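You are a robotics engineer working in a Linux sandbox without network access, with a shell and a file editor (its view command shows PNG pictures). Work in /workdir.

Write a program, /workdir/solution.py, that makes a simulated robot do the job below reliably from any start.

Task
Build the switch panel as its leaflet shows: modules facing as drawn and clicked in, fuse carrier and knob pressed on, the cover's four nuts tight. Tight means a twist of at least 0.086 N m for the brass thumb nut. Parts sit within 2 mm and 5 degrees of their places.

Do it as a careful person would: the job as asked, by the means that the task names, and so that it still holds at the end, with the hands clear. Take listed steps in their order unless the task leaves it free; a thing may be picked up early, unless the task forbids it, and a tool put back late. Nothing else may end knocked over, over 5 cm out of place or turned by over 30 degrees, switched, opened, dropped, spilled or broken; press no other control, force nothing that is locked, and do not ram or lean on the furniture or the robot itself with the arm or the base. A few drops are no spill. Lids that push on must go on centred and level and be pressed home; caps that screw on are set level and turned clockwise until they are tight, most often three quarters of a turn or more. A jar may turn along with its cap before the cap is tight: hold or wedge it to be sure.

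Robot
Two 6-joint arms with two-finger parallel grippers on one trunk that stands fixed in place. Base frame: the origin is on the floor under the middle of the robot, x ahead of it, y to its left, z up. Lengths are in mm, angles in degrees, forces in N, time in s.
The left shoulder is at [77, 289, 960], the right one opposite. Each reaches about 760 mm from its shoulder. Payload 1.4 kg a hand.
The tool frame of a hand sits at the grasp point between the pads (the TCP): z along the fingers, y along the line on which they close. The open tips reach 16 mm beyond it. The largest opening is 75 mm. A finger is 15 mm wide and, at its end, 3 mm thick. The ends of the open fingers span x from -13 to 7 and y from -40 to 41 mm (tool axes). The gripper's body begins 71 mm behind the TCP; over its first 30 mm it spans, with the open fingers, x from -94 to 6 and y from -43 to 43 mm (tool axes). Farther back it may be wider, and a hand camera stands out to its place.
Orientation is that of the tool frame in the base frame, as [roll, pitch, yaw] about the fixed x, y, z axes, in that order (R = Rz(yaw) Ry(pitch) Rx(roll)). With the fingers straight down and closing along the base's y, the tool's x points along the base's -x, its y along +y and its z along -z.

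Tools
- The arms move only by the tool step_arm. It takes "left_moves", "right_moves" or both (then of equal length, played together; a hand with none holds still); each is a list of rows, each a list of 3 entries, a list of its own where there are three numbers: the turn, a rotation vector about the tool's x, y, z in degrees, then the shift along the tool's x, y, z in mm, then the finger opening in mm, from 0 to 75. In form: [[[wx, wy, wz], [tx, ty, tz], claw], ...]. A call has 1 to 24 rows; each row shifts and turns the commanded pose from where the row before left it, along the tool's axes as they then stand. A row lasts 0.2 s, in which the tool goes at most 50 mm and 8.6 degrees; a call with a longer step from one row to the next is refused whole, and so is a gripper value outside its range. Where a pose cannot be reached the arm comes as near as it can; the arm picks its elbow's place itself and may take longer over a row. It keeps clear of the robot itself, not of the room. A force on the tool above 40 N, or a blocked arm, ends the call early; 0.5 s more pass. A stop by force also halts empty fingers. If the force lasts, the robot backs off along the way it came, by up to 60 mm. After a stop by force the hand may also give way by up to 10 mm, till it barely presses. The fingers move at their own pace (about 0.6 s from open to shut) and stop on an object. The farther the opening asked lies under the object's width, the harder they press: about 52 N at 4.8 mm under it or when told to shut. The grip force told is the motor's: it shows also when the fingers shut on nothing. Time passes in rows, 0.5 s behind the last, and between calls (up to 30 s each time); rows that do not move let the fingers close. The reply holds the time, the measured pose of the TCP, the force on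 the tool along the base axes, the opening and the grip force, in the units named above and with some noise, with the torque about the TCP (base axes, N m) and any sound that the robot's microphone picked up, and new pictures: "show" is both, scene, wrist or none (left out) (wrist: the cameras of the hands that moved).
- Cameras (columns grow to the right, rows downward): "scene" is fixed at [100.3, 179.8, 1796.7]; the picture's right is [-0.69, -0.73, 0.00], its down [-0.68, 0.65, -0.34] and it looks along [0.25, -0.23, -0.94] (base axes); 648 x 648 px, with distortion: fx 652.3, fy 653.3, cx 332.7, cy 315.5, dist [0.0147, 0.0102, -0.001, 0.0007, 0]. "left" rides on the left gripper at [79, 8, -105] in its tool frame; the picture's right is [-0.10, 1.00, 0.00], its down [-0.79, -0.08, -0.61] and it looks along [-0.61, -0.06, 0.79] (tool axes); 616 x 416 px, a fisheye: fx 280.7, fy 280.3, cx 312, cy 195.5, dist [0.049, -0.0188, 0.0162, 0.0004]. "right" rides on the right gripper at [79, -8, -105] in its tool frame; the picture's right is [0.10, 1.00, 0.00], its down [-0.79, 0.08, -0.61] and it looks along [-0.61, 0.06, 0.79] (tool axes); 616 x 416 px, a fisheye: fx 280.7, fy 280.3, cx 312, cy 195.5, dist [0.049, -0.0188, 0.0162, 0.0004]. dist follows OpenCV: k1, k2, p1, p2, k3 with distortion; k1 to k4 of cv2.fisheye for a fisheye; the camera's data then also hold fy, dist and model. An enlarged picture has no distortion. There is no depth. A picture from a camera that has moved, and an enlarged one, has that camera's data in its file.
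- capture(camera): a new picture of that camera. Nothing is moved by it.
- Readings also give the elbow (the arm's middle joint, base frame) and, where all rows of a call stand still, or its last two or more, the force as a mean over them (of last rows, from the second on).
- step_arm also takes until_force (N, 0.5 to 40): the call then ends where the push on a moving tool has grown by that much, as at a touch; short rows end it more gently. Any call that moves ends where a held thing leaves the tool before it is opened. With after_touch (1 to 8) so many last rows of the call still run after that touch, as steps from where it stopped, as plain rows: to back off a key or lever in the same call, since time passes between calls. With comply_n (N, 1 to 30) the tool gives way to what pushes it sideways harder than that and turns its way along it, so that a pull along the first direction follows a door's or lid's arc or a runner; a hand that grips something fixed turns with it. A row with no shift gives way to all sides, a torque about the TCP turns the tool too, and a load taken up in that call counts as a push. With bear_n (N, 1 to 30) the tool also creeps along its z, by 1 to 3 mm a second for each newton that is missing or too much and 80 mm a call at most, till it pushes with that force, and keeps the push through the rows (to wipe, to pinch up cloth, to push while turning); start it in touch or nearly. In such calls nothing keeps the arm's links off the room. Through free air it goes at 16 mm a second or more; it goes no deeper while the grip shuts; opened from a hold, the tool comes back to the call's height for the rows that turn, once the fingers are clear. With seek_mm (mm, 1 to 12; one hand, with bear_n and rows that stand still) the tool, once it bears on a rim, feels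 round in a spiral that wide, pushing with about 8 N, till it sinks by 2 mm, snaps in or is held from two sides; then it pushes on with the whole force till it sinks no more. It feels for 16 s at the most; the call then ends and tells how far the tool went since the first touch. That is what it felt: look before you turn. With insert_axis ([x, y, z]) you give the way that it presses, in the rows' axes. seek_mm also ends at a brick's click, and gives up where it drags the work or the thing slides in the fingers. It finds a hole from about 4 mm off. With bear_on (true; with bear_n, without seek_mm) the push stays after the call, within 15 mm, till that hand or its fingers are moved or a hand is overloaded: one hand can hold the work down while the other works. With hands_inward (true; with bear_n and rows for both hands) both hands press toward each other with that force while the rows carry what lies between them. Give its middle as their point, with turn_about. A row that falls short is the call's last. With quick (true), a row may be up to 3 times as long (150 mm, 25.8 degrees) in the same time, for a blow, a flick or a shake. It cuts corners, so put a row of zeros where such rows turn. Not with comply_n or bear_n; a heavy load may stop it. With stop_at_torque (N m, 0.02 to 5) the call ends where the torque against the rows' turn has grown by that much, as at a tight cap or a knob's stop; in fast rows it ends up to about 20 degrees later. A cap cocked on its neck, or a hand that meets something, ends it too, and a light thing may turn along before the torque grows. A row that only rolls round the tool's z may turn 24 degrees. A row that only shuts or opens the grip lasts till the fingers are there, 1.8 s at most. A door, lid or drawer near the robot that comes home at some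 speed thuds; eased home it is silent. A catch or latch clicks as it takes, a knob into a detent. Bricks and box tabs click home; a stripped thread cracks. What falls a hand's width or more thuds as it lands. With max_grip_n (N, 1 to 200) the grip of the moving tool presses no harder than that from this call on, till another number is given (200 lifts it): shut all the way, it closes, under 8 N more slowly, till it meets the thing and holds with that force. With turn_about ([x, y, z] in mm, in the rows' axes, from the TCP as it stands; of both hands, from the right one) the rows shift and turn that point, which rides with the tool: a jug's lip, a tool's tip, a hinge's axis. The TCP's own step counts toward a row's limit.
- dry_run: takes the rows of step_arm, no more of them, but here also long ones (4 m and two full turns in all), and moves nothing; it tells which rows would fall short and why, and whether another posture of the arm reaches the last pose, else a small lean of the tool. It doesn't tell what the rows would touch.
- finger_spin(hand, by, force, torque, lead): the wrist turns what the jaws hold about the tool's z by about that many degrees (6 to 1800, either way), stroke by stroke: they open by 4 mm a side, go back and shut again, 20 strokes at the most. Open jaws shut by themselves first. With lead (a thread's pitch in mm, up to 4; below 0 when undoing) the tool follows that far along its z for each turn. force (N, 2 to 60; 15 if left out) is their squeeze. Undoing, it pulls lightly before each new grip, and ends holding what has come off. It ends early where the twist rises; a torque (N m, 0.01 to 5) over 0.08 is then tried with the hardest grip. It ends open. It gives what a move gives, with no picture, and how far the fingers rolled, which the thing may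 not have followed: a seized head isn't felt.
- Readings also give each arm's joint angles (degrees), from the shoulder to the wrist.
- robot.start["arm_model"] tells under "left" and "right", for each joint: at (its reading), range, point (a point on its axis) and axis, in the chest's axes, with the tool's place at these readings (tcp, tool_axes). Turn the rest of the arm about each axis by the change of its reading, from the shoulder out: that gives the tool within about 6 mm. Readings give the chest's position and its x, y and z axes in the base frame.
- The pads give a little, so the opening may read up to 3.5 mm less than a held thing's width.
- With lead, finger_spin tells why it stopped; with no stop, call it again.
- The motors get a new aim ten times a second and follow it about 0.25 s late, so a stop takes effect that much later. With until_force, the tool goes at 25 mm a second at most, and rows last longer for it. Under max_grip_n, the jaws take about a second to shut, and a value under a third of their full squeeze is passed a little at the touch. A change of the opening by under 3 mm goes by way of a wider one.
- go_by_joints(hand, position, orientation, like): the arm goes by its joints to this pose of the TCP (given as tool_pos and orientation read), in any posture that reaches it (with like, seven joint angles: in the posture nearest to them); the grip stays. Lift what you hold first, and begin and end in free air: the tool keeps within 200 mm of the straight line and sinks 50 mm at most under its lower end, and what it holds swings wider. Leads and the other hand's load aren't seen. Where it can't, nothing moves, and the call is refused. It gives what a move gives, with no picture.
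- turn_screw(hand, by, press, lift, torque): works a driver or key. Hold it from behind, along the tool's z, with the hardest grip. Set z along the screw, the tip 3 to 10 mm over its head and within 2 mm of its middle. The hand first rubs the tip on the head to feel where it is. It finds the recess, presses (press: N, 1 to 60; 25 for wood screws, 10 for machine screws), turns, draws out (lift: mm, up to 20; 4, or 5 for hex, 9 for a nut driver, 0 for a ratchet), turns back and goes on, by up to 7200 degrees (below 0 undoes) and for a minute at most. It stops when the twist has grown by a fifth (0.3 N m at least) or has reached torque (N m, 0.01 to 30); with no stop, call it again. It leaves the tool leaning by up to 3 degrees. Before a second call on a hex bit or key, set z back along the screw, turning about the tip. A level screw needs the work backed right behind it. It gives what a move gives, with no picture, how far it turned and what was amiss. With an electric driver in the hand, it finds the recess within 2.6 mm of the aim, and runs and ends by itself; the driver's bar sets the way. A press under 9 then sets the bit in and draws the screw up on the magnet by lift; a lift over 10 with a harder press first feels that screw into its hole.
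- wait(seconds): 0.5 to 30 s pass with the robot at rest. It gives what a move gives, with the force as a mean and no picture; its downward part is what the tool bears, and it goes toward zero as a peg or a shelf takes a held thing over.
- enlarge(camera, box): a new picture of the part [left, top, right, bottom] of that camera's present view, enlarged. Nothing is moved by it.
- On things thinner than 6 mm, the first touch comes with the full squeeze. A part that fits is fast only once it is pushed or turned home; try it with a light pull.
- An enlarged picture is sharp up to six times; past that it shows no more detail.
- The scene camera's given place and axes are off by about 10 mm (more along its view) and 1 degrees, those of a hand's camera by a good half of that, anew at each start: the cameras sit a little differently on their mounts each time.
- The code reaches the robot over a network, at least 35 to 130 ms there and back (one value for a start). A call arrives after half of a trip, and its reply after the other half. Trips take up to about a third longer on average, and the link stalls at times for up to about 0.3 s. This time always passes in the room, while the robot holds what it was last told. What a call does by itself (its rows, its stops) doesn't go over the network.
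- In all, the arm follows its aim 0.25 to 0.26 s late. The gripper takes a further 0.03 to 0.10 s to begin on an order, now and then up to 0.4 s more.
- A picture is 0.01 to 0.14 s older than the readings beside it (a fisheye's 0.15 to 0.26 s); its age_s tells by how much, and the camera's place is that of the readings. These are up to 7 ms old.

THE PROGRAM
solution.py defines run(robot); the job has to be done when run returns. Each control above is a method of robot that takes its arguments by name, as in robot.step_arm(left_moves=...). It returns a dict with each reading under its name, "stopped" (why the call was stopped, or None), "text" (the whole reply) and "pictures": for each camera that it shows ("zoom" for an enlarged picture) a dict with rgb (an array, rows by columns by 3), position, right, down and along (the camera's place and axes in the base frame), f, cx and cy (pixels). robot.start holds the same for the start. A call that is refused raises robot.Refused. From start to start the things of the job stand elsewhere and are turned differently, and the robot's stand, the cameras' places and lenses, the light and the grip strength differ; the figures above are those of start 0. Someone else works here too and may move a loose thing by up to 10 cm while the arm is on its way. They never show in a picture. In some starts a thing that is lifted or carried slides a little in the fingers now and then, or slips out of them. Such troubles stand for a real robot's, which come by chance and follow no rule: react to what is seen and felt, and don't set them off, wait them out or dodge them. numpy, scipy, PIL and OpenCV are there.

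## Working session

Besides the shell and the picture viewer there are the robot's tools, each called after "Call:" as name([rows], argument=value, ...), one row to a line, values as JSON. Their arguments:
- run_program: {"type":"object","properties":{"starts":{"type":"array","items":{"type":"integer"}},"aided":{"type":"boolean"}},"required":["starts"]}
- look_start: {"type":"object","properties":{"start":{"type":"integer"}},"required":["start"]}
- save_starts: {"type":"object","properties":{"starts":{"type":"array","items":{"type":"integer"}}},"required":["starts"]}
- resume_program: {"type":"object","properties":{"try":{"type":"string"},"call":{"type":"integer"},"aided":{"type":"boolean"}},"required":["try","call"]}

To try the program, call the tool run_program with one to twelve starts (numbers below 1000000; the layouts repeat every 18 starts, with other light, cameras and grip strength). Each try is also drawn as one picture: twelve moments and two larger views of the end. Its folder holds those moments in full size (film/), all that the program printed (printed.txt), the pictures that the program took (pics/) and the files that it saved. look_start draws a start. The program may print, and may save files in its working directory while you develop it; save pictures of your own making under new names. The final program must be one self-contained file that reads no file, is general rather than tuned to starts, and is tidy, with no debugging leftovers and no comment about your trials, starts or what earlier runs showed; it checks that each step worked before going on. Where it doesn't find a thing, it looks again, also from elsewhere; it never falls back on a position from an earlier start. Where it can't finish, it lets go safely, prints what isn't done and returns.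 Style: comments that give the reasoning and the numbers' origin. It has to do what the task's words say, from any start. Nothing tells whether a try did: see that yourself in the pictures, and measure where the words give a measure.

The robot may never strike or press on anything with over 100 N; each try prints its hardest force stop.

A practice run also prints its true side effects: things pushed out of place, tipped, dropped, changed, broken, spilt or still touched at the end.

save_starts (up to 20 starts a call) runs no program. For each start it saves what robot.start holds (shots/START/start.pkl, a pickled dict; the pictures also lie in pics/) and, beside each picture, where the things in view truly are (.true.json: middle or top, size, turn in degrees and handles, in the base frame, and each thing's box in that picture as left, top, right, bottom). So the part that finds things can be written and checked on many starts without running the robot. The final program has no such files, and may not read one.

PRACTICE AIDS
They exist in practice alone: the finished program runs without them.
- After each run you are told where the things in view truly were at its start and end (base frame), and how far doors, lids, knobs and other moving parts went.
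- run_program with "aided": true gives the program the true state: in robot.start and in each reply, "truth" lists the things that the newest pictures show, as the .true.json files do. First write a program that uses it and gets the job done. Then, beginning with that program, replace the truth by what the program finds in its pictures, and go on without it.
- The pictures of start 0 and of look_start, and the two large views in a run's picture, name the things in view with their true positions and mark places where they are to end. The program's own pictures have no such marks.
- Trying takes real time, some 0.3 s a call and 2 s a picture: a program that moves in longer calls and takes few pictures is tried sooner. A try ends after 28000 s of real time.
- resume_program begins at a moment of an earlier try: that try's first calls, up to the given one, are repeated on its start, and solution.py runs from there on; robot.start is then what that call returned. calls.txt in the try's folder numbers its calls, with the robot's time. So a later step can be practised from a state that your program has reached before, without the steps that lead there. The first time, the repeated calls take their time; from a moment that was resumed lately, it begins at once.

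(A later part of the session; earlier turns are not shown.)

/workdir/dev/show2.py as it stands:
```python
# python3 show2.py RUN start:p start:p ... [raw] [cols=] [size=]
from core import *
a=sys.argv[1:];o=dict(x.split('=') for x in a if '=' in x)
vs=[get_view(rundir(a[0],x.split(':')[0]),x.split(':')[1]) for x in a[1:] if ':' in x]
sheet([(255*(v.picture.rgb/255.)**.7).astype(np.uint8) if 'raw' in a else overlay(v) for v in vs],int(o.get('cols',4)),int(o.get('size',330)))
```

View /workdir/dev/v/a.png

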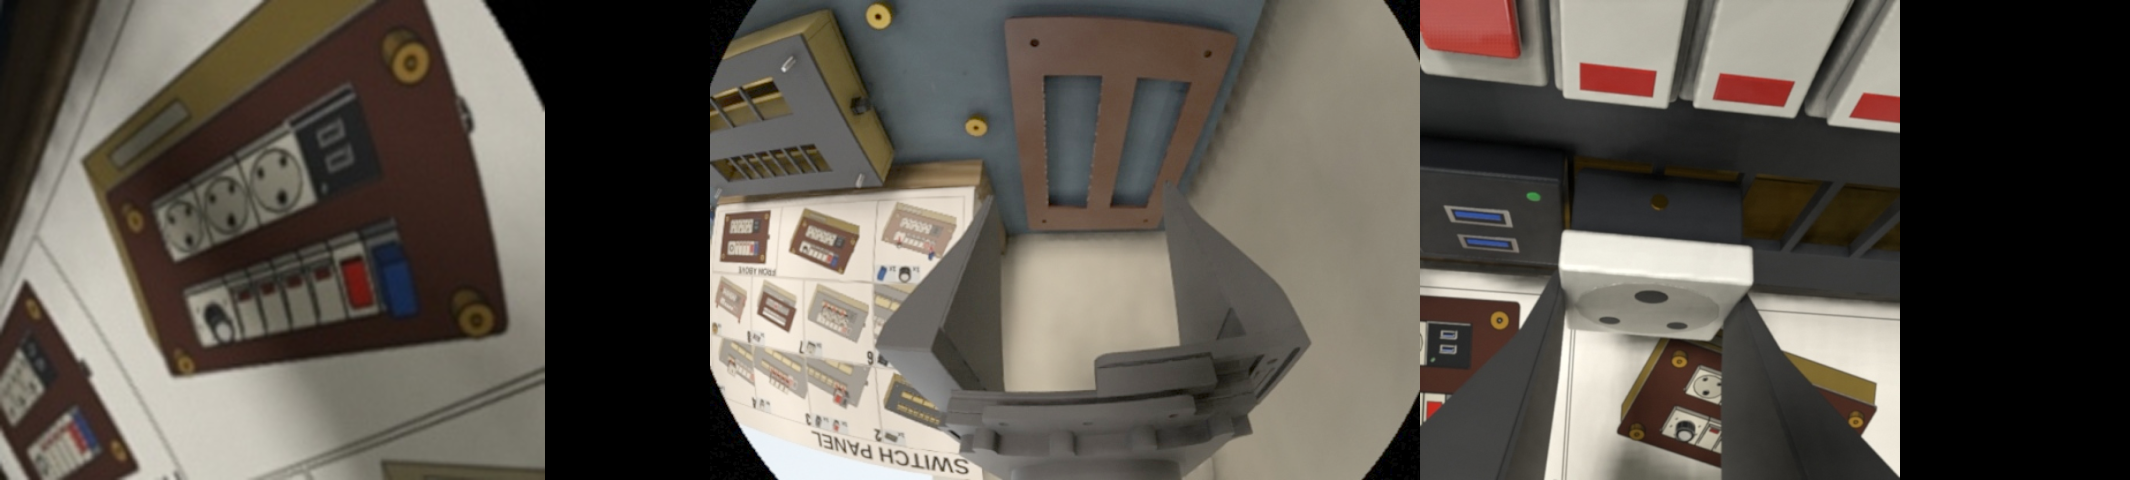

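```bash
cd /workdir/dev; for sp in 94:154 94:199 98:248 93:118 93:246; do s=${sp%:*}; p=${sp#*:}; ./rg 043_$s $((p-5)) $p 130 "PLAN|shut|gentle"; grep -E "^p$p " ../runs/043_start$s/track.txt | cut -c1-110; done; python3 show2.py 043 94:154 94:199 98:248 93:118 93:246 97:172; ./rg 043_97 168 176 150 | cut -c1-150; ./rg 043_97 329 337 150 "PLAN|align|offset"; ./rg 043_93 290 321 150 "PLAN|offset|sunk" | paste - - | cut -c1-190
```

```text
c619 p150 PLAN rocker right 4.8 lean 57 55 odd[18. -0. 0.] [738. -426.] [515. -170.]
c635 p153 gentle 44.7 11.1
c636 p153 shut 44.3 53.5 [0.91 0.69 1.92]
p154 right zoom rocker 0 0.27 21 chi -1 [-0.3  -3.75  0.14 -0.05 -0.92 -1.15]
p154 right zoom rocker 0 0.27 30 chi -1 [-11.27  -2.85   1.56  -3.6   10.77   1.74]
c825 p196 PLAN usb right 3.0 lean 35 30 odd[-18. 0. -0.] [663. -223.] [395. 85.]
c838 p198 gentle 45.2 6.9
c839 p198 shut 44.4 51.9 [1.23 3.05 -0.31]
p199 right zoom usb 0 0.33 63 chi -1 [4.52 2.91 4.18 6.93 0.35 0.17]
p199 right zoom usb 0 0.3 53 chi -1 [ 5.42  3.87  8.91  1.38  3.45 -7.74]
c989 p245 PLAN socket left 0.0 lean 40 45 tilt 85>0 [397. -178.] [395. 55.]
c1001 p247 shut 44.0 52.7 [0.34 -2.39 2.03]
p248 left zoom socket 0 0.48 60 chi -1 [-1.76 -1.14 -1.32 -0.62  1.44 -0.1 ]
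p248 left zoom socket 0 0.41 65 chi -1 [-2.91 -1.3  -0.73 -1.06  4.2  -0.27]
c469 p114 PLAN rocker right 3.3 lean 18 0 odd[18. 0. 0.] [664. -261.] [410. -320.]
c484 p117 gentle 45.0 7.3
c485 p117 shut 44.5 50.9 [3.04 -0.06 0.93]
p118 right zoom rocker 0 0.56 49 chi 41.5 [ -0.67  -0.44   3.36 -11.36   2.05   3.97]
p118 right zoom rocker 0 0.6 52 chi -1 [ -0.62  -1.93   4.24 -13.6    1.24   2.7 ]
c1022 p243 PLAN cover left 8.7 lean 35 35 [557. 319.] 
c1033 p245 shut 25.4 54.7 [0.31 -0.22 0.23]
p246 left wide cover 0 0.12 56 chi -1 [-0.07 -0.95 -0.01  0.29  0.45  0.31]
p246 left wide cover 0 0.24 109 chi -1 [-5.78  8.94  1.58  0.41  0.55  0.37]
c697 p168 align [-1.18 -0.54 -3.67] [-0.12 0.54 0. ] short [-1.09 -0.3 -3.76]
c702 p169 align [1.87 0.29 2.29] [0.04 -0.37 -0.19] short [1.81 0.24 2.08]
c707 p170 align [-1.34 0.03 -3.76] [-0.11 0.33 -0. ] short [-1.31 0.17 -3.36]
c712 p171 align [-0.3 -0.41 -2.71] [0.02 0.26 0.01] short [-0.49 -0.5 -2.93]
c715 p172 offset [-0.76 0.5 11.04 0.08 -0. -0.04] short [0.11 0.8 2.79] [-0.2 -0.8 1.2] T [-0.1 0.3] yaw 0 tilt 0 foot 39.0
c715 p172 sunk 0.0
c718 p172 OUT OF STEP [0.1 -0.93 3.3 -1.88 0.11 0.45] time: 1002.3
c718 p172 TROUBLE the right arm fell short ['fit', 'let_go', 'slide', 'follow']
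c727 p174 stance [1. 1. 0.41 0.44 0.29 0.54]
c729 p175 offset [-0.01 0.27 1.08 0.43 -0.16 0.12] short [-4.04 1.07 -6.71] [0.3 0.8 0. ] T [-0.1 0.3] yaw 0 tilt 0 foot 29.0
c1527 p329 align [-1.19 -0.51 -6.75] [-0.73 0.44 0.2 ] short [-1.58 -0.62 -6.88]
c1532 p330 align [-0.43 0.68 -2.19] [-0.23 -0.12 0.5 ] short [-1.73 -0.37 -2.68]
c1535 p331 offset [3.45 1.09 8.42 -0.13 0.34 0.15] short [-1.66 -0.08 6.29] [-1.1 -1.7 5.3] T [-241.4 -130.3] yaw 178 tilt 0 foot 52.0
c1541 p332 align [-2.23 1.4 -3.09] [-0.07 0.47 0.02] short [-2.37 1.19 -2.74]
c1546 p333 align [-3.56 -2.07 -3.67] [-0.44 0.9 0.01] short [-3.68 -2.15 -3.57]
c1551 p334 align [-0.79 0.66 -3.07] [-0.24 0.58 0.21] short [-0.99 0.4 -3.03]
c1556 p335 align [-1.71 0.63 -1.21] [-0.32 0.3 -0.13] short [-1.82 0.7 -1.25]
c1561 p336 align [-0.93 -0.14 -3.25] [-0.06 0.42 0.25] short [-0.89 -0.24 -3.17]
c1566 p337 align [-2.3 -0.79 -2.32] [-0.27 0.43 -0.01] short [-2.2 -0.94 -2.14]
c1566 p337 TROUBLE the right hand does not come to rest where it should ['fit', 'set_in', 'bring', 'align']
c1339 p291 offset [1.37 3.86 9.12 -0.29 -0.28 -0.39] short [1.39 0.95 6.72] [0.1 -0.4 3.9] T [-3. -2.5] yaw 71 tilt 2 foot 61.0	c1339 p291 sunk 0.0
c1352 p294 offset [1.2 -0.74 7.56 -0.48 -0.34 -0.45] short [1.15 1.01 5.12] [-1. -1.1 2.7] T [-0.6 2. ] yaw 71 tilt 2 foot 61.0	c1352 p294 sunk 0.0
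c1359 p296 offset [0.85 -0.39 7.93 -0.31 -0.21 -0.52] short [1.12 0.23 5.83] [-2.2 -0.9 3.7] T [0.2 1.7] yaw 71 tilt 1 foot 61.0	c1359 p296 sunk 0.0
c1376 p300 offset [0.7 -0.2 7.87 -0.13 -0.22 -0.03] short [1.26 1.69 5.49] [-0.5 -0.1 1.7] T [-0.7 1.7] yaw 72 tilt 1 foot 60.0	c1376 p300 sunk 0.9
c1389 p303 offset [3.53 -0.01 8.41 -0.08 -0.11 -0.71] short [1.22 0.43 6.55] [0.2 -1.5 6.3] T [-2.4 2.8] yaw 71 tilt 1 foot 61.0	c1389 p303 sunk 0.0
c1403 p306 offset [1.28 0.25 7.16 -0.56 -0.19 -0.35] short [1.45 0.62 4.66] [1.8 0.1 0.9] T [-1.3 0.9] yaw 72 tilt 0 foot 57.0	c1403 p306 sunk 1.5
c1416 p309 offset [0.66 -2.13 8.77 0.11 0.41 -0.34] short [0.66 0.66 6.25] [1.4 -0.6 6.5] T [0.5 4.3] yaw 72 tilt 0 foot 61.0	c1416 p309 sunk 0.2
c1425 p311 offset [-2.3 0.49 8.44 -0.42 0.18 -0.17] short [0.52 1.12 6.01] [1.9 -1.1 7.2] T [1.7 -0.4] yaw 72 tilt 1 foot 61.0	c1425 p311 sunk 0.0
c1434 p313 offset [4.69 -2.25 7.94 0.1 -0.26 -0.17] short [2.16 0.84 5.91] [1.3 -1. 4.9] T [-2.5 6.3] yaw 72 tilt 1 foot 61.0	c1434 p313 sunk 0.0
c1448 p316 offset [-1.92 -1.64 8.07 -0.49 -0.16 0.09] short [0.53 0.11 5.76] [0.4 -0.5 4.4] T [2.2 1.8] yaw 72 tilt 1 foot 61.0	c1448 p316 sunk 0.3
c1472 p321 offset [4.31 -0.38 7.71 -0.12 -0.3 -0.43] short [2.18 0.7 5.66] [-0.4 -1. 3.6] T [-2.7 4.3] yaw 72 tilt 1 foot 61.0	c1472 p321 sunk 0.0
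```

View /workdir/dev/v/a.png

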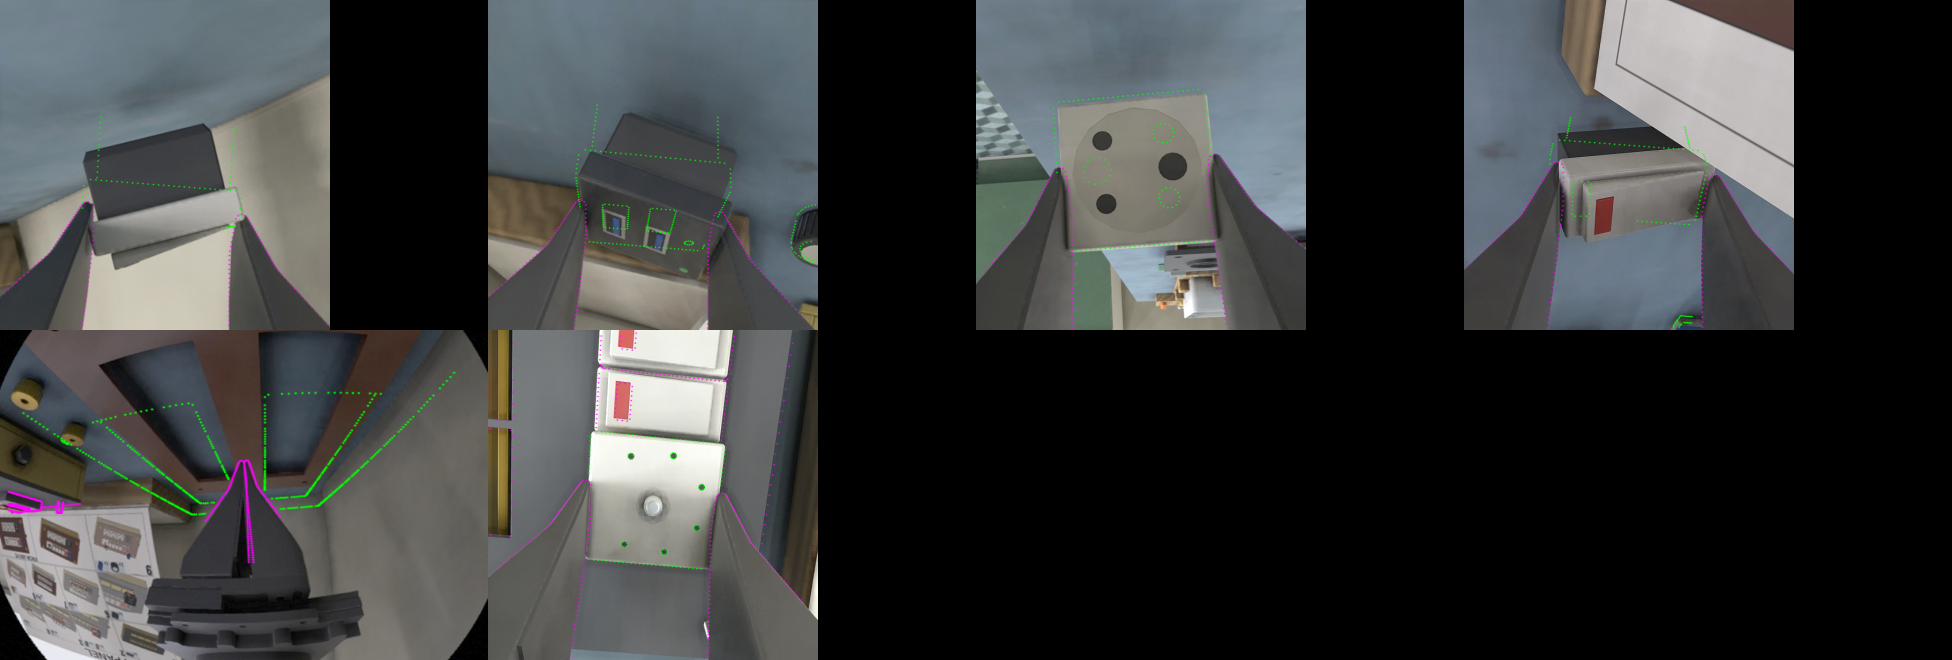

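```bash
cd /workdir/dev; wc -l src/*.py; cat build.py; cat src/j_job.py
```

```text
    81 src/a_geom.py
   199 src/b_arm.py
   202 src/c_vision.py
   230 src/d_models.py
   303 src/e_scene.py
   272 src/f_find.py
   209 src/g_plan.py
   242 src/g_take.py
   215 src/h_look.py
   249 src/i_handle.py
   249 src/j_job.py
  2451 total
import glob,sys,os
# python3 build.py [test-name] : concatenates src/*.py (+ dev hooks and a test's run) into solution.py ; "final" = no hooks
parts=[open(f).read() for f in sorted(glob.glob('/workdir/dev/src/*.py'))]
src='\n\n'.join(p.rstrip('\n')+'\n' for p in parts)
name=sys.argv[1] if len(sys.argv)>1 else 'final'
if name=='final': src=''.join(l for l in src.splitlines(True) if '#DEV' not in l)
if name!='final':
    src+='\n\n'+open('/workdir/dev/hooks.py').read()
    if name!='dev': src+='\n\n'+open('/workdir/dev/tests/common.py').read()+'\n\n'+open(f'/workdir/dev/tests/{name}.py').read()
compile(src,'solution.py','exec')
open('/workdir/solution.py','w').write(src);print(name,len(src.split('\n')),'lines')
# ----------------------------------------------------------------------------------------------
# The job
# ----------------------------------------------------------------------------------------------

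# A nut that is set on its stud stands 5 mm over the cover, and comes down 0.8 mm with each turn (M5).
THREAD, LEAD = 5.0, 0.8
# Under this grip a nut follows the fingers while it runs free, and slips at about 0.2 N m.
SPIN_GRIP = 30
# The task asks for 0.086 N m. The joints' friction shows in the reading with up to 0.1 N m.
TIGHT = 0.3

STEPS = ([(kind, shift(x, y, DECK - BODY)) for kind, x, y in LEAFLET] + [("cover", shift(z=DECK))]
         + [("nut", shift(x, y, DECK + COVER_THICKNESS)) for x, y in STUDS]
         + [("knob", shift(3 * PITCH, ROW, DECK + 10)), ("carrier", shift(-3.5 * PITCH, ROW, DECK + 0.5))])


class Job(Handler):
    def survey(self):
        if not self.base.known:
            self.calibrate()
        with contextlib.suppress(Trouble):  # what is still missing is looked for again when its turn comes
            self.search(self.scene.things)

    def clear_gap(self):
        """No finger fits round a nut that stands between the base and the plinth. So the base, while it is
        still empty, is drawn forward a little, and the nut is put where there is room."""
        home = self.base.origin = self.base.T if self.base.origin is None else self.base.origin
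        for nut in self.at_hand("nut"):
            along, across, _ = np.abs(apply(inv(home), nut.T[:3, 3]))
            if along < 140 and across < 120 and nut.T[0, 3] > home[0, 3] and not self.room.holds(nut.T[:3, 3], 25):
                # At a lean of 31 degrees the fingers' slanting backs pass the plinth, and their fronts need 40 mm.
                self.draw_base(home[0, 3] + across - 125)
                self.check_on(nut)
                if not nut.known:
                    raise Trouble("the nut behind the base is gone")
                tool, width = tip_pose(turn("y", -31) @ DOWN, *nut.T[:3, 3] + (-3, 0, 5)), GRIPS["nut"][1]
                hand, grasp, self.busy = self.planner.handiest(tool), inv(nut.T) @ tool, nut
                self.pick(Move(0, hand, nut, grasp, opening_for(width), grasp, width, None))
                nut.origin = None
                self.put_back(hand)

    def draw_base(self, x):
        """Draw the base up to this distance from the robot, with a finger in each of the two middle wide slots."""
        side = np.sign(self.base.T[0, 1])
        tool = flat(0, -ROW, 0, 90 * side) @ tip_pose(turn("y", -10) @ DOWN, 0, 0, DECK - 11)
        for _ in range(3):
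            left, way = self.base.T[0, 3] - x, -side * self.base.T[:3, 1]
            if left < 4:
                return
            hand = self.planner.handiest(self.base.T @ tool)
            self.reach(hand, [self.base], tool, 30)
            hand.shove(way, left + 12)  # the fingers have that much play in the slots
            hand.slide((0, 0, 45))
            self.base.local = shift(*way * left) @ self.base.T
            self.scene.loosen(self.base, (5, 0, 0, 2))
            self.bearings(self.look(hand))
            log("dragged", left, self.base.T[0, 3] - x, twist(self.base.T), truth_rel(self, "nut", self.base.T[:3, 3] + [100, 0, 0])[-2:])  #DEV

    def at_hand(self, kind):
        """The things of this kind to choose from; one that has gone astray is found and dealt with first."""
        things = [thing for thing in self.scene.things if thing.kind == kind]
        lost = [thing for thing in things if thing.lost and not thing.known]
        if lost or not any(thing.known for thing in things):
            self.search(lost or things[:1])
        known = [thing for thing in things if thing.known]
        return [thing for thing in known if thing.fallen or thing.T[2, 3] > TABLE + 5][:1] or known

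    def fetch(self, kind, seat):
        """Get a thing of this kind into a hand that can bring it to the seat; gives hand and seat."""
        for _ in range(8):
            things = self.at_hand(kind)
            if things[0].fallen:
                move, direct = self.planner.plan_righting(things[0]), False
            else:
                move, direct = self.planner.plan(things, self.base.T @ seat, FITTINGS[kind].release)
            log("PLAN", kind, move.hand.side, round(move.cost, 1), "lean", round(tilt_of(move.thing.T @ move.reach @ pose(DOWN))), round(tilt_of(move.target @ move.grasp @ pose(DOWN))), "odd" + str(twist(move.reach @ inv(move.grasp))[3:].round()) if not np.allclose(move.reach, move.grasp) else "", f"tilt {tilt_of(move.thing.T):.0f}>{tilt_of(move.target):.0f}" * int(move.thing.fallen), move.thing.T[:2, 3].round(), "" if direct else move.target[:2, 3].round())  #DEV
            seat_turned, self.busy = inv(self.base.T) @ move.target, move.thing
            self.pick(move)
            if direct:
                return move.hand, seat_turned
            self.set_down(move.hand, move.target)
        raise Trouble(f"no hand can bring the {kind} to its place")

    def fit(self, kind, seat):
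        """Put a thing of this kind in its seat and make it fast there; goes on from an earlier attempt."""
        thing = next((thing for thing in self.scene.known if thing.kind == kind and thing.parent is self.base), None)
        if thing is None:
            hand, seat = self.fetch(kind, seat)
            thing = self.scene.held(hand)
            self.set_in(hand, seat)
            if kind == "nut":  # a first turn lets the thread take, so that the nut stays when it is let go
                self.stroke(hand, self.base.T @ seat @ shift(z=THREAD - 1), inv(self.base.T @ seat @ shift(z=THREAD)) @ hand.T, 0, 30)
            self.let_go(hand, self.base, (0.5, 5, 2, 1))
        elif kind != "nut":
            hand, grasp, _ = self.planner.at_seat(thing)
            self.travel(hand, standoff(self.base.T @ thing.seat @ grasp))
            self.bearings(self.look(hand))
        if kind == "nut":
            self.screw_down(thing)
        else:
            self.press(hand, thing)
        if thing is self.cover:  # it has a millimetre of play on the studs
            thing.seat = flat(*thing.local[:2, 3], DECK, yaw_of(thing.local))
            thing.model.edges["rim_step"][:] = ANY  # its edges now show against all sorts of things
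        self.scene.fix(thing, thing.seat)
        self.base.looks = "filled base" if self.cover in self.scene.things else "panel"

    def stroke(self, hand, T, grasp, start, end, pace=1.0, **options):
        """Turn the tool clockwise about a nut at pose T, from one angle to another."""
        angles = np.linspace(start, end, 2 + int(abs(end - start) / (7.5 * pace)))
        hand.follow([hand.reading(T @ flat(0, 0, 0, -angle) @ grasp) for angle in angles], pace, **options)

    def screw_down(self, nut):
        """Turn a nut stroke by stroke till it is down and tight, with a look before each new grip."""
        def place():
            return self.base.T @ nut.seat @ shift(z=max(0.0, THREAD - LEAD * nut.turned / 360))

        def angle_now():
            return stroke / 2 - wrap(yaw_of(inv(place()) @ hand.T @ inv(grasp)) + stroke / 2)

        hand, grasp, stroke = self.planner.at_seat(nut)
        log("SCREW", hand.side, "lean", round(tilt_of(grasp @ pose(DOWN))), stroke)  #DEV
        width = GRIPS["nut"][1]
        self.scene.put(nut, place(), self.base, (0.15, 0.7, 0.1, 0.1))
        self.reach(hand, [self.base, nut], grasp, opening_for(width))
        while nut.turned < 1.6 * 360 * THREAD / LEAD:
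            hand.follow([hand.reading(place() @ grasp)])
            self.shut(hand, nut, width, SPIN_GRIP)
            first, tight = angle_now(), False
            if nut.turned + stroke < 0.85 * 360 * THREAD / LEAD:
                self.stroke(hand, place(), grasp, 0, stroke)
            else:
                tight = self.tighten(hand, place(), grasp, stroke)
            last, moment = angle_now(), hand.moment
            nut.turned += last - first
            hand.set_claw(opening_for(width))
            if tight:
                hand.slide((0, 0, 24))
                return hand.fall_in_step()
            self.stroke(hand, place(), grasp, last, 0, 2.0)
            hand.fall_in_step()
            self.scene.put(nut, place(), self.base, (0.15, 0.7, 0.1, 0.1))
            self.scene.loosen(self.base, (0.5, 0, 0, 0.2))
            self.sight(hand, [self.base, nut], corners_of(nut))
            log("stroke", round(nut.turned), round(last - first), "m", moment, "h", (inv(nut.seat) @ nut.local)[:3, 3], "miss", apply(inv(place() @ grasp), hand.T[:3, 3]), *truth_off(self, nut, nut.seat))  #DEV
        raise Trouble("the nut does not get tight")

    def tighten(self, hand, T, grasp, stroke):
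        """A stroke in short steps, feeling the twist after each; tells whether the nut got tight."""
        angle, step, grip = 0, 12, SPIN_GRIP
        while angle < stroke:
            self.stroke(hand, T, grasp, angle, min(stroke, angle + step), max_grip_n=grip)
            angle += step
            log("  twist", angle, hand.moment, hand.width)  #DEV
            if hand.moment[2] > TIGHT and grip == FULL_GRIP:
                return True
            if hand.moment[2] > TIGHT / 2.3:
                step, grip = 3, FULL_GRIP
        return False

    def put_back(self, hand):
        """Stand the held thing where it came from, or at the free spot that suits the grasp best."""
        thing = self.scene.held(hand)
        spots = [] if thing is self.cover else self.planner.free_spots(thing)
        places = [thing.origin] * (thing.origin is not None) + [flat(*spot, yaw) for spot in spots for yaw in range(0, 360, 30)]
        tools = np.array(places) @ inv(thing.local)
        cost = self.planner.costs(hand, [tools, standoff(tools)], hand.width + LOOSE, self.planner.obstacles(hand))
        self.set_down(hand, places[cost.argmin()])

    def recover(self):
        """After some trouble: hands free and clear, and a fresh look at the thing in question."""
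        for hand in self.scene.hands:
            if hand in self.parked:
                continue
            self.planner.mishaps.append(hand.T)
            hand.forget_lag()
            thing = self.scene.held(hand)
            if thing is not None and hand.width < 0.6 * min(size for size in GRIPS[thing.kind][1:] if size):
                self.scene.lose(thing)
            elif thing is not None and thing.kind == "nut" and thing.seat is not None:
                self.scene.put(thing, thing.T, self.base, (0.5, 2, 1, 1))
            if not hand.in_step:
                hand.fall_in_step()
            if self.scene.held(hand) is None and hand.claw == 0:
                hand.set_claw(hand.width + 1 + LOOSE)
            with contextlib.suppress(Trouble):
                hand.slide((0, 0, 35))
            if self.scene.held(hand) is not None:
                self.put_back(hand)
        if self.busy is not None and self.busy.known:
            self.check_on(self.busy)

    def check_on(self, thing):
        """Look at a thing from above; it has to be sought anew if it is not where it was, or not in its seat."""
        hand = self.nearer(thing.T[:3, 3])[0]
        hand.set_claw(75)
        view = self.look_at(hand, thing.T[:3, 3])
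        if view is not None:
            self.bearings(view)
        if thing.parent is None:
            there = view is not None and thing.known and not thing.fallen and view.track(thing, 0.7)
            there = there and (thing is self.cover or self.look(hand, corners_of(thing)).track(thing, 0.7))
        else:
            there = view is None or thing.turned > 360  # the thread holds a nut that is a turn down
            with contextlib.suppress(Trouble):
                off = np.eye(4) if there else self.stance(hand, thing)
                if thing.kind in WIDTH and tilt_of(off) > 12:  # pressing only wedges it; it is taken out like a fallen one
                    thing.fallen, thing.model, thing.seat = True, part_model(thing.kind, True), None
                    return self.scene.put(thing, thing.T, None, (1, 1, 2, 2))
                there = np.linalg.norm(apply(off, UP * 10)[:2]) < 4 and tilt_of(off) < 20
        if not there:
            self.scene.lose(thing)

    def attempt(self, step, *arguments):
        """Do a step, putting things right and trying again if it goes wrong; tells whether it is done."""
        self.planner.mishaps, self.busy = [], None
        for attempt in range(8):
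            try:
                if attempt:
                    self.recover()
                step(*arguments)
                return True
            except (Trouble, self.robot.Refused) as trouble:
                print(f"Trouble: {trouble}")
                log("TROUBLE", trouble, [frame.name for frame in traceback.extract_tb(trouble.__traceback__)][1:])  #DEV
                checkpoint(self)  #DEV
                if isinstance(trouble, NotFound):
                    break
        return False

    def finish(self):
        """Put down what is held and take the hands away."""
        for _ in range(3):
            with contextlib.suppress(Trouble, self.robot.Refused):
                if any(self.scene.held(hand) for hand in self.scene.hands):
                    self.recover()
                for hand in self.scene.hands:
                    self.park(hand)
                return


def run(robot):
    job, left = Job(robot), list(STEPS)
    if job.attempt(job.survey):
        job.attempt(job.clear_gap)
        while left and job.attempt(job.fit, *left[0]):
            left.pop(0)
    job.finish()
    print("Not fitted: " + ", ".join(kind for kind, _ in left) if left else "The panel is built.")
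```

```bash
cd /workdir/dev; cat src/i_handle.py
```

```text
# ----------------------------------------------------------------------------------------------
# Picking things up, setting them down, and fitting them
# ----------------------------------------------------------------------------------------------

@dataclasses.dataclass
class Fitting:
    """How a kind of thing goes into its seat. Heights are those of its foot over the seat."""
    hover: float  # it is aimed from here, clear of all that stands round the seat
    depth: float  # the hand is sent down to here
    entered: float  # below this it is in
    within: float  # how near the aim has to be: about half of what the lead-in forgives
    release: float = 0.0  # it may be let go this high
    rim: float = 0.0  # where a small part comes to stand if it misses
    force: float = 0.0  # a part that is a tight fit is pushed in with this
    catch: float = 0.0  # one that would stick half-way, and tip over there, is pushed on with this
    top: float = FLANGE  # the height (over its foot) of the face that is pressed
    spread: tuple = (4, 4)  # the fingers' opening for that, along and across it, to spare marks and holes


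MODULE = Fitting(37, 8, BODY - 3.5, 0.9, 13.5)
FITTINGS = {"fuse base": dataclasses.replace(MODULE, catch=18, spread=(34, 12)),
            "lamp": dataclasses.replace(MODULE, catch=18, top=33),
            "rocker": dataclasses.replace(MODULE, top=33.2),
            "dimmer": dataclasses.replace(MODULE, spread=(24, 24)),
            "usb": dataclasses.replace(MODULE, spread=(24, 24)),
            "socket": dataclasses.replace(MODULE, spread=(30, 30)),
            # The fingertips come to rest on the modules, with the studs 2.5 mm into the cover's holes.
            "cover": Fitting(17, 6, 11.2, 1.0, 16, top=COVER_THICKNESS),
            "nut": Fitting(11, 2, 8, 0.6, rim=STUD_HEIGHT - COVER_THICKNESS),
            "knob": Fitting(13.5, 0, 6, 0.7, rim=10, force=8, top=15.2),
            "carrier": Fitting(13, 0, 5.5, 0.7, rim=9.5, force=12, top=22)}
# Where else to aim (mm ahead and aside) if a part does not go in; its lead-in forgives about 1.4 mm.
TRIES = [(0, 0), (1.5, 0), (-1.5, 0), (0, 1.5), (0, -1.5), (2.5, 1), (-2.5, -1), (2.5, -1), (-2.5, 1)]
# How a module may stand in its slot: home, half-way in, or tipped till its flange meets the deck.
STANCES = ([shift(), shift(z=13)] + [pose(turn("x", 27 * way), (0, 5.4 * way, 13)) for way in (-1, 1)]
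           + [pose(turn("y", 26 * way), (-5.4 * way, 0, 13)) for way in (-1, 1)])


class Handler(Lookout):
    def sight(self, hand, things, points, margin=20.0):
        """Put these things right from one close picture of the points."""
        if self.base in things and things[-1].kind == "nut":
            margin = 45  # at the cover's corners it takes the nearest modules to tell where the base is
        view = self.look(hand, None if np.ptp(points, axis=0).max() > 200 else points, margin)
        for thing in things:
            if thing.parent is None and thing is not self.base and view.screened(thing):  # then its neighbours guide the hand
                near = [other for other in self.scene.known if other is self.base or other is not thing and view.shows(other) > 0.3]
                if sum(view.track(other, 0.65) for other in near):
                    continue
            if thing.fallen:  # its edges tell its pose less well, so it must not have much say about the arm's
                self.scene.loosen(thing, (1.5, 1.5, 3, 3))
            if not view.track(thing) and not (thing.parent is hand and view.screened(thing)):
                self.scene.loosen(thing, (4, 4, 3, 3) if thing.parent is hand else (4, 4, 6, 6) if thing.parent or thing.fallen else (4, 0, 0, 3))
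                if not view.track(thing, 0.65):
                    raise Trouble(f"the {thing.kind} is not where it should be")
            if thing.kind in WIDTH and thing.parent is None and not thing.fallen:
                self.make_sure(view, thing)

    def make_sure(self, view, thing):
        """A module that is clicked in stays in, so its kind and facing are checked once more from close by."""
        kind, yaw = look_alike(view, thing) or (None, 0)
        others, T = [other for other in self.scene.things if other.kind == kind], thing.T @ flat(0, 0, 0, yaw)
        if not others:
            return
        if kind != thing.kind:  # if all of that kind seem to be known, one of them is mistaken too
            for mistaken in [thing] + others * all(other.known for other in others):
                self.scene.lose(mistaken)
            thing = next(other for other in others if not other.known)
        self.scene.put(thing, T, None, (1.5, 0.1, 0.1, 2))
        raise Trouble(f"a {kind} was mistaken")

    def align(self, hand, goal, things, points, within, lever=0.0):
        """Lower the tool to the pose goal() till a picture shows that it stands there.

        Gives how much higher it stands than it should.
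        """
        for attempt in range(6):
            hand.lower(goal(), within, lever)
            self.sight(hand, things, points())
            miss, swing = hand.T[:3, 3] - goal()[:3, 3], np.radians(yaw_of(hand.T @ inv(goal())))
            log("align", miss, rotvec(hand.T[:3, :3] @ goal()[:3, :3].T), "short", hand.short)  #DEV
            if np.linalg.norm([*miss[:2], lever * swing]) < within * (1 + attempt / 4) and abs(miss[2]) < 3:
                return miss[2] - hand.short[2]
        raise Trouble(f"the {hand.side} hand does not come to rest where it should")

    def reach(self, hand, things, tool, opening):
        """Bring the open fingers round the last of the things; tool is their pose in its axes."""
        thing = things[-1]
        tips = apply(thing.T @ tool, [(x, y * opening / 2, FINGER_TIP) for x in (FINGER_SLICES[0][1], FINGER_FRONT) for y in (-1, 1)])
        closing = (thing.T @ tool)[:3, 1]
        # They wait just above the thing, and then come down square to the line along which they close.
        rise = unit(UP - closing * closing[2]) * (corners_of(thing)[:, 2].max() + 4 - tips[:, 2].min())
        hand.set_claw(opening)
        self.travel(hand, standoff(thing.T @ tool))
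        self.scene.loosen(things[0], (1.5, 0, 0, 1.5))
        self.sight(hand, things, corners_of(thing), 35)
        high = self.align(hand, lambda: shift(*rise) @ thing.T @ tool, things, lambda: corners_of(thing), 2.5)
        hand.slide(-rise - high * UP)
        if hand.short[2] > 2.5:  # friction has held the arm up
            hand.slide(-hand.short[2] * UP)

    def shut(self, hand, thing, width, grip=FULL_GRIP):
        hand.set_claw(0, grip)
        if abs(hand.width + 1 - width) > 3:  # the pads give by about a millimetre
            raise Trouble(f"the fingers did not close on the {thing.kind}")

    def pick(self, move):
        hand, thing = move.hand, move.thing
        self.reach(hand, [thing], move.reach, move.opening)
        if not np.allclose(move.reach, move.grasp):  # a quick grip can flick a thing that stands askew away
            hand.set_claw(0, 7)
            hand.play([hand.aim] * 6)
            log("gentle", hand.width, hand.squeeze)  #DEV
        self.shut(hand, thing, move.width)
        log("shut", hand.width, hand.squeeze, hand.short)  #DEV
        thing.origin = thing.T if thing.parent is None else thing.origin
        self.scene.put(thing, thing.T @ move.reach @ inv(move.grasp), hand, (1.5, 1, 2, 3))
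        hand.slide((0, 0, 30))
        self.sight(hand, [thing], corners_of(thing))
        log("held", twist(move.grasp @ thing.local))  #DEV

    def let_go(self, hand, parent, spread):
        thing = self.scene.held(hand)
        hand.set_claw(hand.width + 1 + (LOOSE / 2 if thing is self.cover else LOOSE))  # the rockers' keys are near
        self.scene.put(thing, thing.T, parent, spread)
        hand.slide((0, 0, 38 if thing.fallen else 30))

    def set_down(self, hand, T):
        """Put the held thing on the table at the pose T."""
        thing = self.scene.held(hand)
        self.travel(hand, standoff(T @ inv(thing.local)))
        self.scene.loosen(thing, (0.3, 0.3, 0.5, 0.5))
        self.bearings(self.look(hand))
        if T is not thing.origin and self.room.bare_round(T[:3, 3]) < 18:
            raise Trouble(f"the place for the {thing.kind} is not free")
        with contextlib.suppress(Trouble):  # however it sits in the fingers, it is better off on the table
            self.sight(hand, [thing], corners_of(thing))
        thing.moves += 1
        hand.lower(shift(z=12) @ T @ inv(thing.local), 3)
        with contextlib.suppress(Trouble):
            hand.slide((0, 0, -15))  # the arm is so soft that 3 mm too far make only 2 N
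        self.let_go(hand, None, (0, 0, 0, 0))
        if not thing.fallen:
            self.scene.put(thing, flat(*T[:3, 3], yaw_of(T)), None, (4, 0.1, 0.1, 4))
            with contextlib.suppress(Trouble):
                return self.sight(hand, [thing], corners_of(thing))
        self.scene.lose(thing)  # it may have rocked or rolled on, and a fallen one's marks have not been seen yet

    def bring(self, hand, seat, fitting):
        """Hold a thing over its seat on the base; gives its height over the seat."""
        thing = self.scene.held(hand)

        def goal():
            return shift(z=fitting.hover) @ self.base.T @ seat @ inv(thing.local)

        def points():
            self.scene.loosen(thing, (0.2, 0.2, 0.3, 0.3))
            return np.r_[corners_of(thing), corners_of(thing, self.base.T @ seat)]

        lever = 0.8 * thing.model.radius if SYMMETRY[thing.kind] else 0
        return fitting.hover + self.align(hand, goal, [self.base, thing], points, fitting.within, lever)

    def offset(self, hand, thing, seat):
        """Where a picture shows a thing to be, in the axes of its seat."""
        self.scene.loosen(thing, (0.4, 1, 1, 1))
        self.scene.loosen(self.base, (0.5, 0, 0, 0.2))
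        self.sight(hand, [self.base, thing], corners_of(thing), 25)
        log("offset", twist(inv(self.base.T @ seat) @ thing.T), "short", hand.short, hand.force, *truth_off(self, thing, seat))  #DEV
        return inv(self.base.T @ seat) @ thing.T

    def set_in(self, hand, seat):
        """Lower the held thing into its seat and let it go there."""
        thing = self.scene.held(hand)
        fitting, aim = FITTINGS[thing.kind], seat
        self.travel(hand, shift(z=fitting.hover + 20) @ self.base.T @ seat @ inv(thing.local))
        self.scene.loosen(thing, (0.5, 0.5, 1, 1))
        view = self.look(hand)
        self.bearings(view)
        if thing is self.cover:
            view.track(thing)
        # A picture tells a small part's distance only to a few millimetres. Once the part stands on
        # the rim its height is known, and that settles it. A nut sinks so little that only the joints
        # can tell, and only by comparison, so it is first stood on its stud's top on purpose.
        nut, highest = thing.kind == "nut", -np.inf
        for ahead, aside in [(0, 4.5)] * nut + [(0, 0)] + TRIES[:9 if nut else 4]:
            axes = unit((inv(self.base.T @ aim) @ hand.T)[:2, :2].T)
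            hand.slide((0, 0, fitting.depth - self.bring(hand, aim @ shift(*[ahead, aside] @ axes), fitting)))
            if fitting.force:
                hand.bear(fitting.force)
            place, height = self.offset(hand, thing, aim)[:3, 3], (forward(hand.sign, hand.q) @ [0, 0, 10, 1])[2]
            highest = max(highest, height)
            log("  sunk", round(highest - height, 1))  #DEV
            strayed = apply(inv(seat) @ aim, place)[:2]
            if place[2] < fitting.entered and (height < highest - 1.6 if nut else np.linalg.norm(strayed) < 2.8 or fitting.rim):
                thing.seat = seat
                if fitting.catch:
                    hand.bear(fitting.catch)
                return
            if fitting.rim:
                ray = place - apply(inv(self.base.T @ aim), (hand.T @ hand.eye)[:3, 3])
                aim = aim @ shift(*ray / ray[2] * np.clip(place[2] - fitting.rim, -3, 3))
            else:  # a larger one shows well how far it strays on its way down, and that is much alike each time
                aim = aim @ shift(*np.clip(-0.6 * strayed, -2.5, 2.5))
            hand.slide((0, 0, fitting.hover - fitting.depth))
        raise Trouble(f"the {thing.kind} does not go in")

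    def seated(self, hand, thing):
        """Where a thing that is in its seat stands. The seat holds it sideways, so only its height is sought."""
        self.scene.put(thing, self.base.T @ thing.seat, self.base, (0.3, 4, 1.5, 1))
        return self.offset(hand, thing, thing.seat)

    def stance(self, hand, thing):
        """The same for a thing that may have tipped over in its seat."""
        seat, shares = self.base.T @ thing.seat, []
        view = self.look(hand, corners_of(thing, seat), 35)
        for off in STANCES if thing.kind in WIDTH else STANCES[:1]:
            self.scene.put(thing, seat @ off, self.base, (0.7, 4, 2, 1))
            shares.append(view.fit(thing).share)
        log("stance", np.round(shares, 2))  #DEV
        self.scene.put(thing, seat @ STANCES[np.argmax(shares)], self.base, (0.7, 4, 2, 1))
        return self.offset(hand, thing, thing.seat)

    def press(self, hand, thing):
        """Press a thing home with the fingertips; the cover needs that only if it hangs."""
        fitting, R = FITTINGS[thing.kind], hand.T[:3, :3]
        across = abs((R.T @ thing.T[:3, 0])[1]) > 0.7
        off = self.seated(hand, thing) if thing is self.cover else self.offset(hand, thing, thing.seat)
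        # A catch takes at about 15 N, and the last millimetre is too little to be seen for certain.
        # So a thing counts as home only after a press that found it nearly there.
        firm = thing is self.cover
        for attempt, force in enumerate((18, 18, 20, 24, 24, 0)):
            tops = corners_of(thing, off)[:, 2] - corners_of(thing, np.eye(4))[:, 2]
            if firm and off[2, 3] < 1.5 and tops.max() < 2.5:
                return
            if not force or tilt_of(off) > 12:
                break
            firm = firm or off[2, 3] < 4.5
            # A thing that stands cocked is pressed on its high side.
            cocked = attempt > 0 and np.ptp(tops) > 2
            spot = corners_of(thing, np.eye(4))[tops.argmax(), :2] * [0.3, 0.65] * cocked
            if thing is self.cover:
                spot = np.sign(off[2, :2] + 1e-9) * [118, 40]
            hand.set_claw(4 if cocked else fitting.spread[int(across)])
            high = self.align(hand, lambda: tip_pose(R, *apply(thing.T, (*spot, fitting.top + 7))), [self.base, thing], lambda: corners_of(thing), 2.5)
            hand.slide((0, 0, -7 - high - (inv(self.base.T @ thing.seat) @ thing.T)[2, 3]))
            hand.bear(force)
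            hand.slide((0, 0, 27))
            off = self.seated(hand, thing)
        raise Trouble(f"the {thing.kind} does not go home")
```

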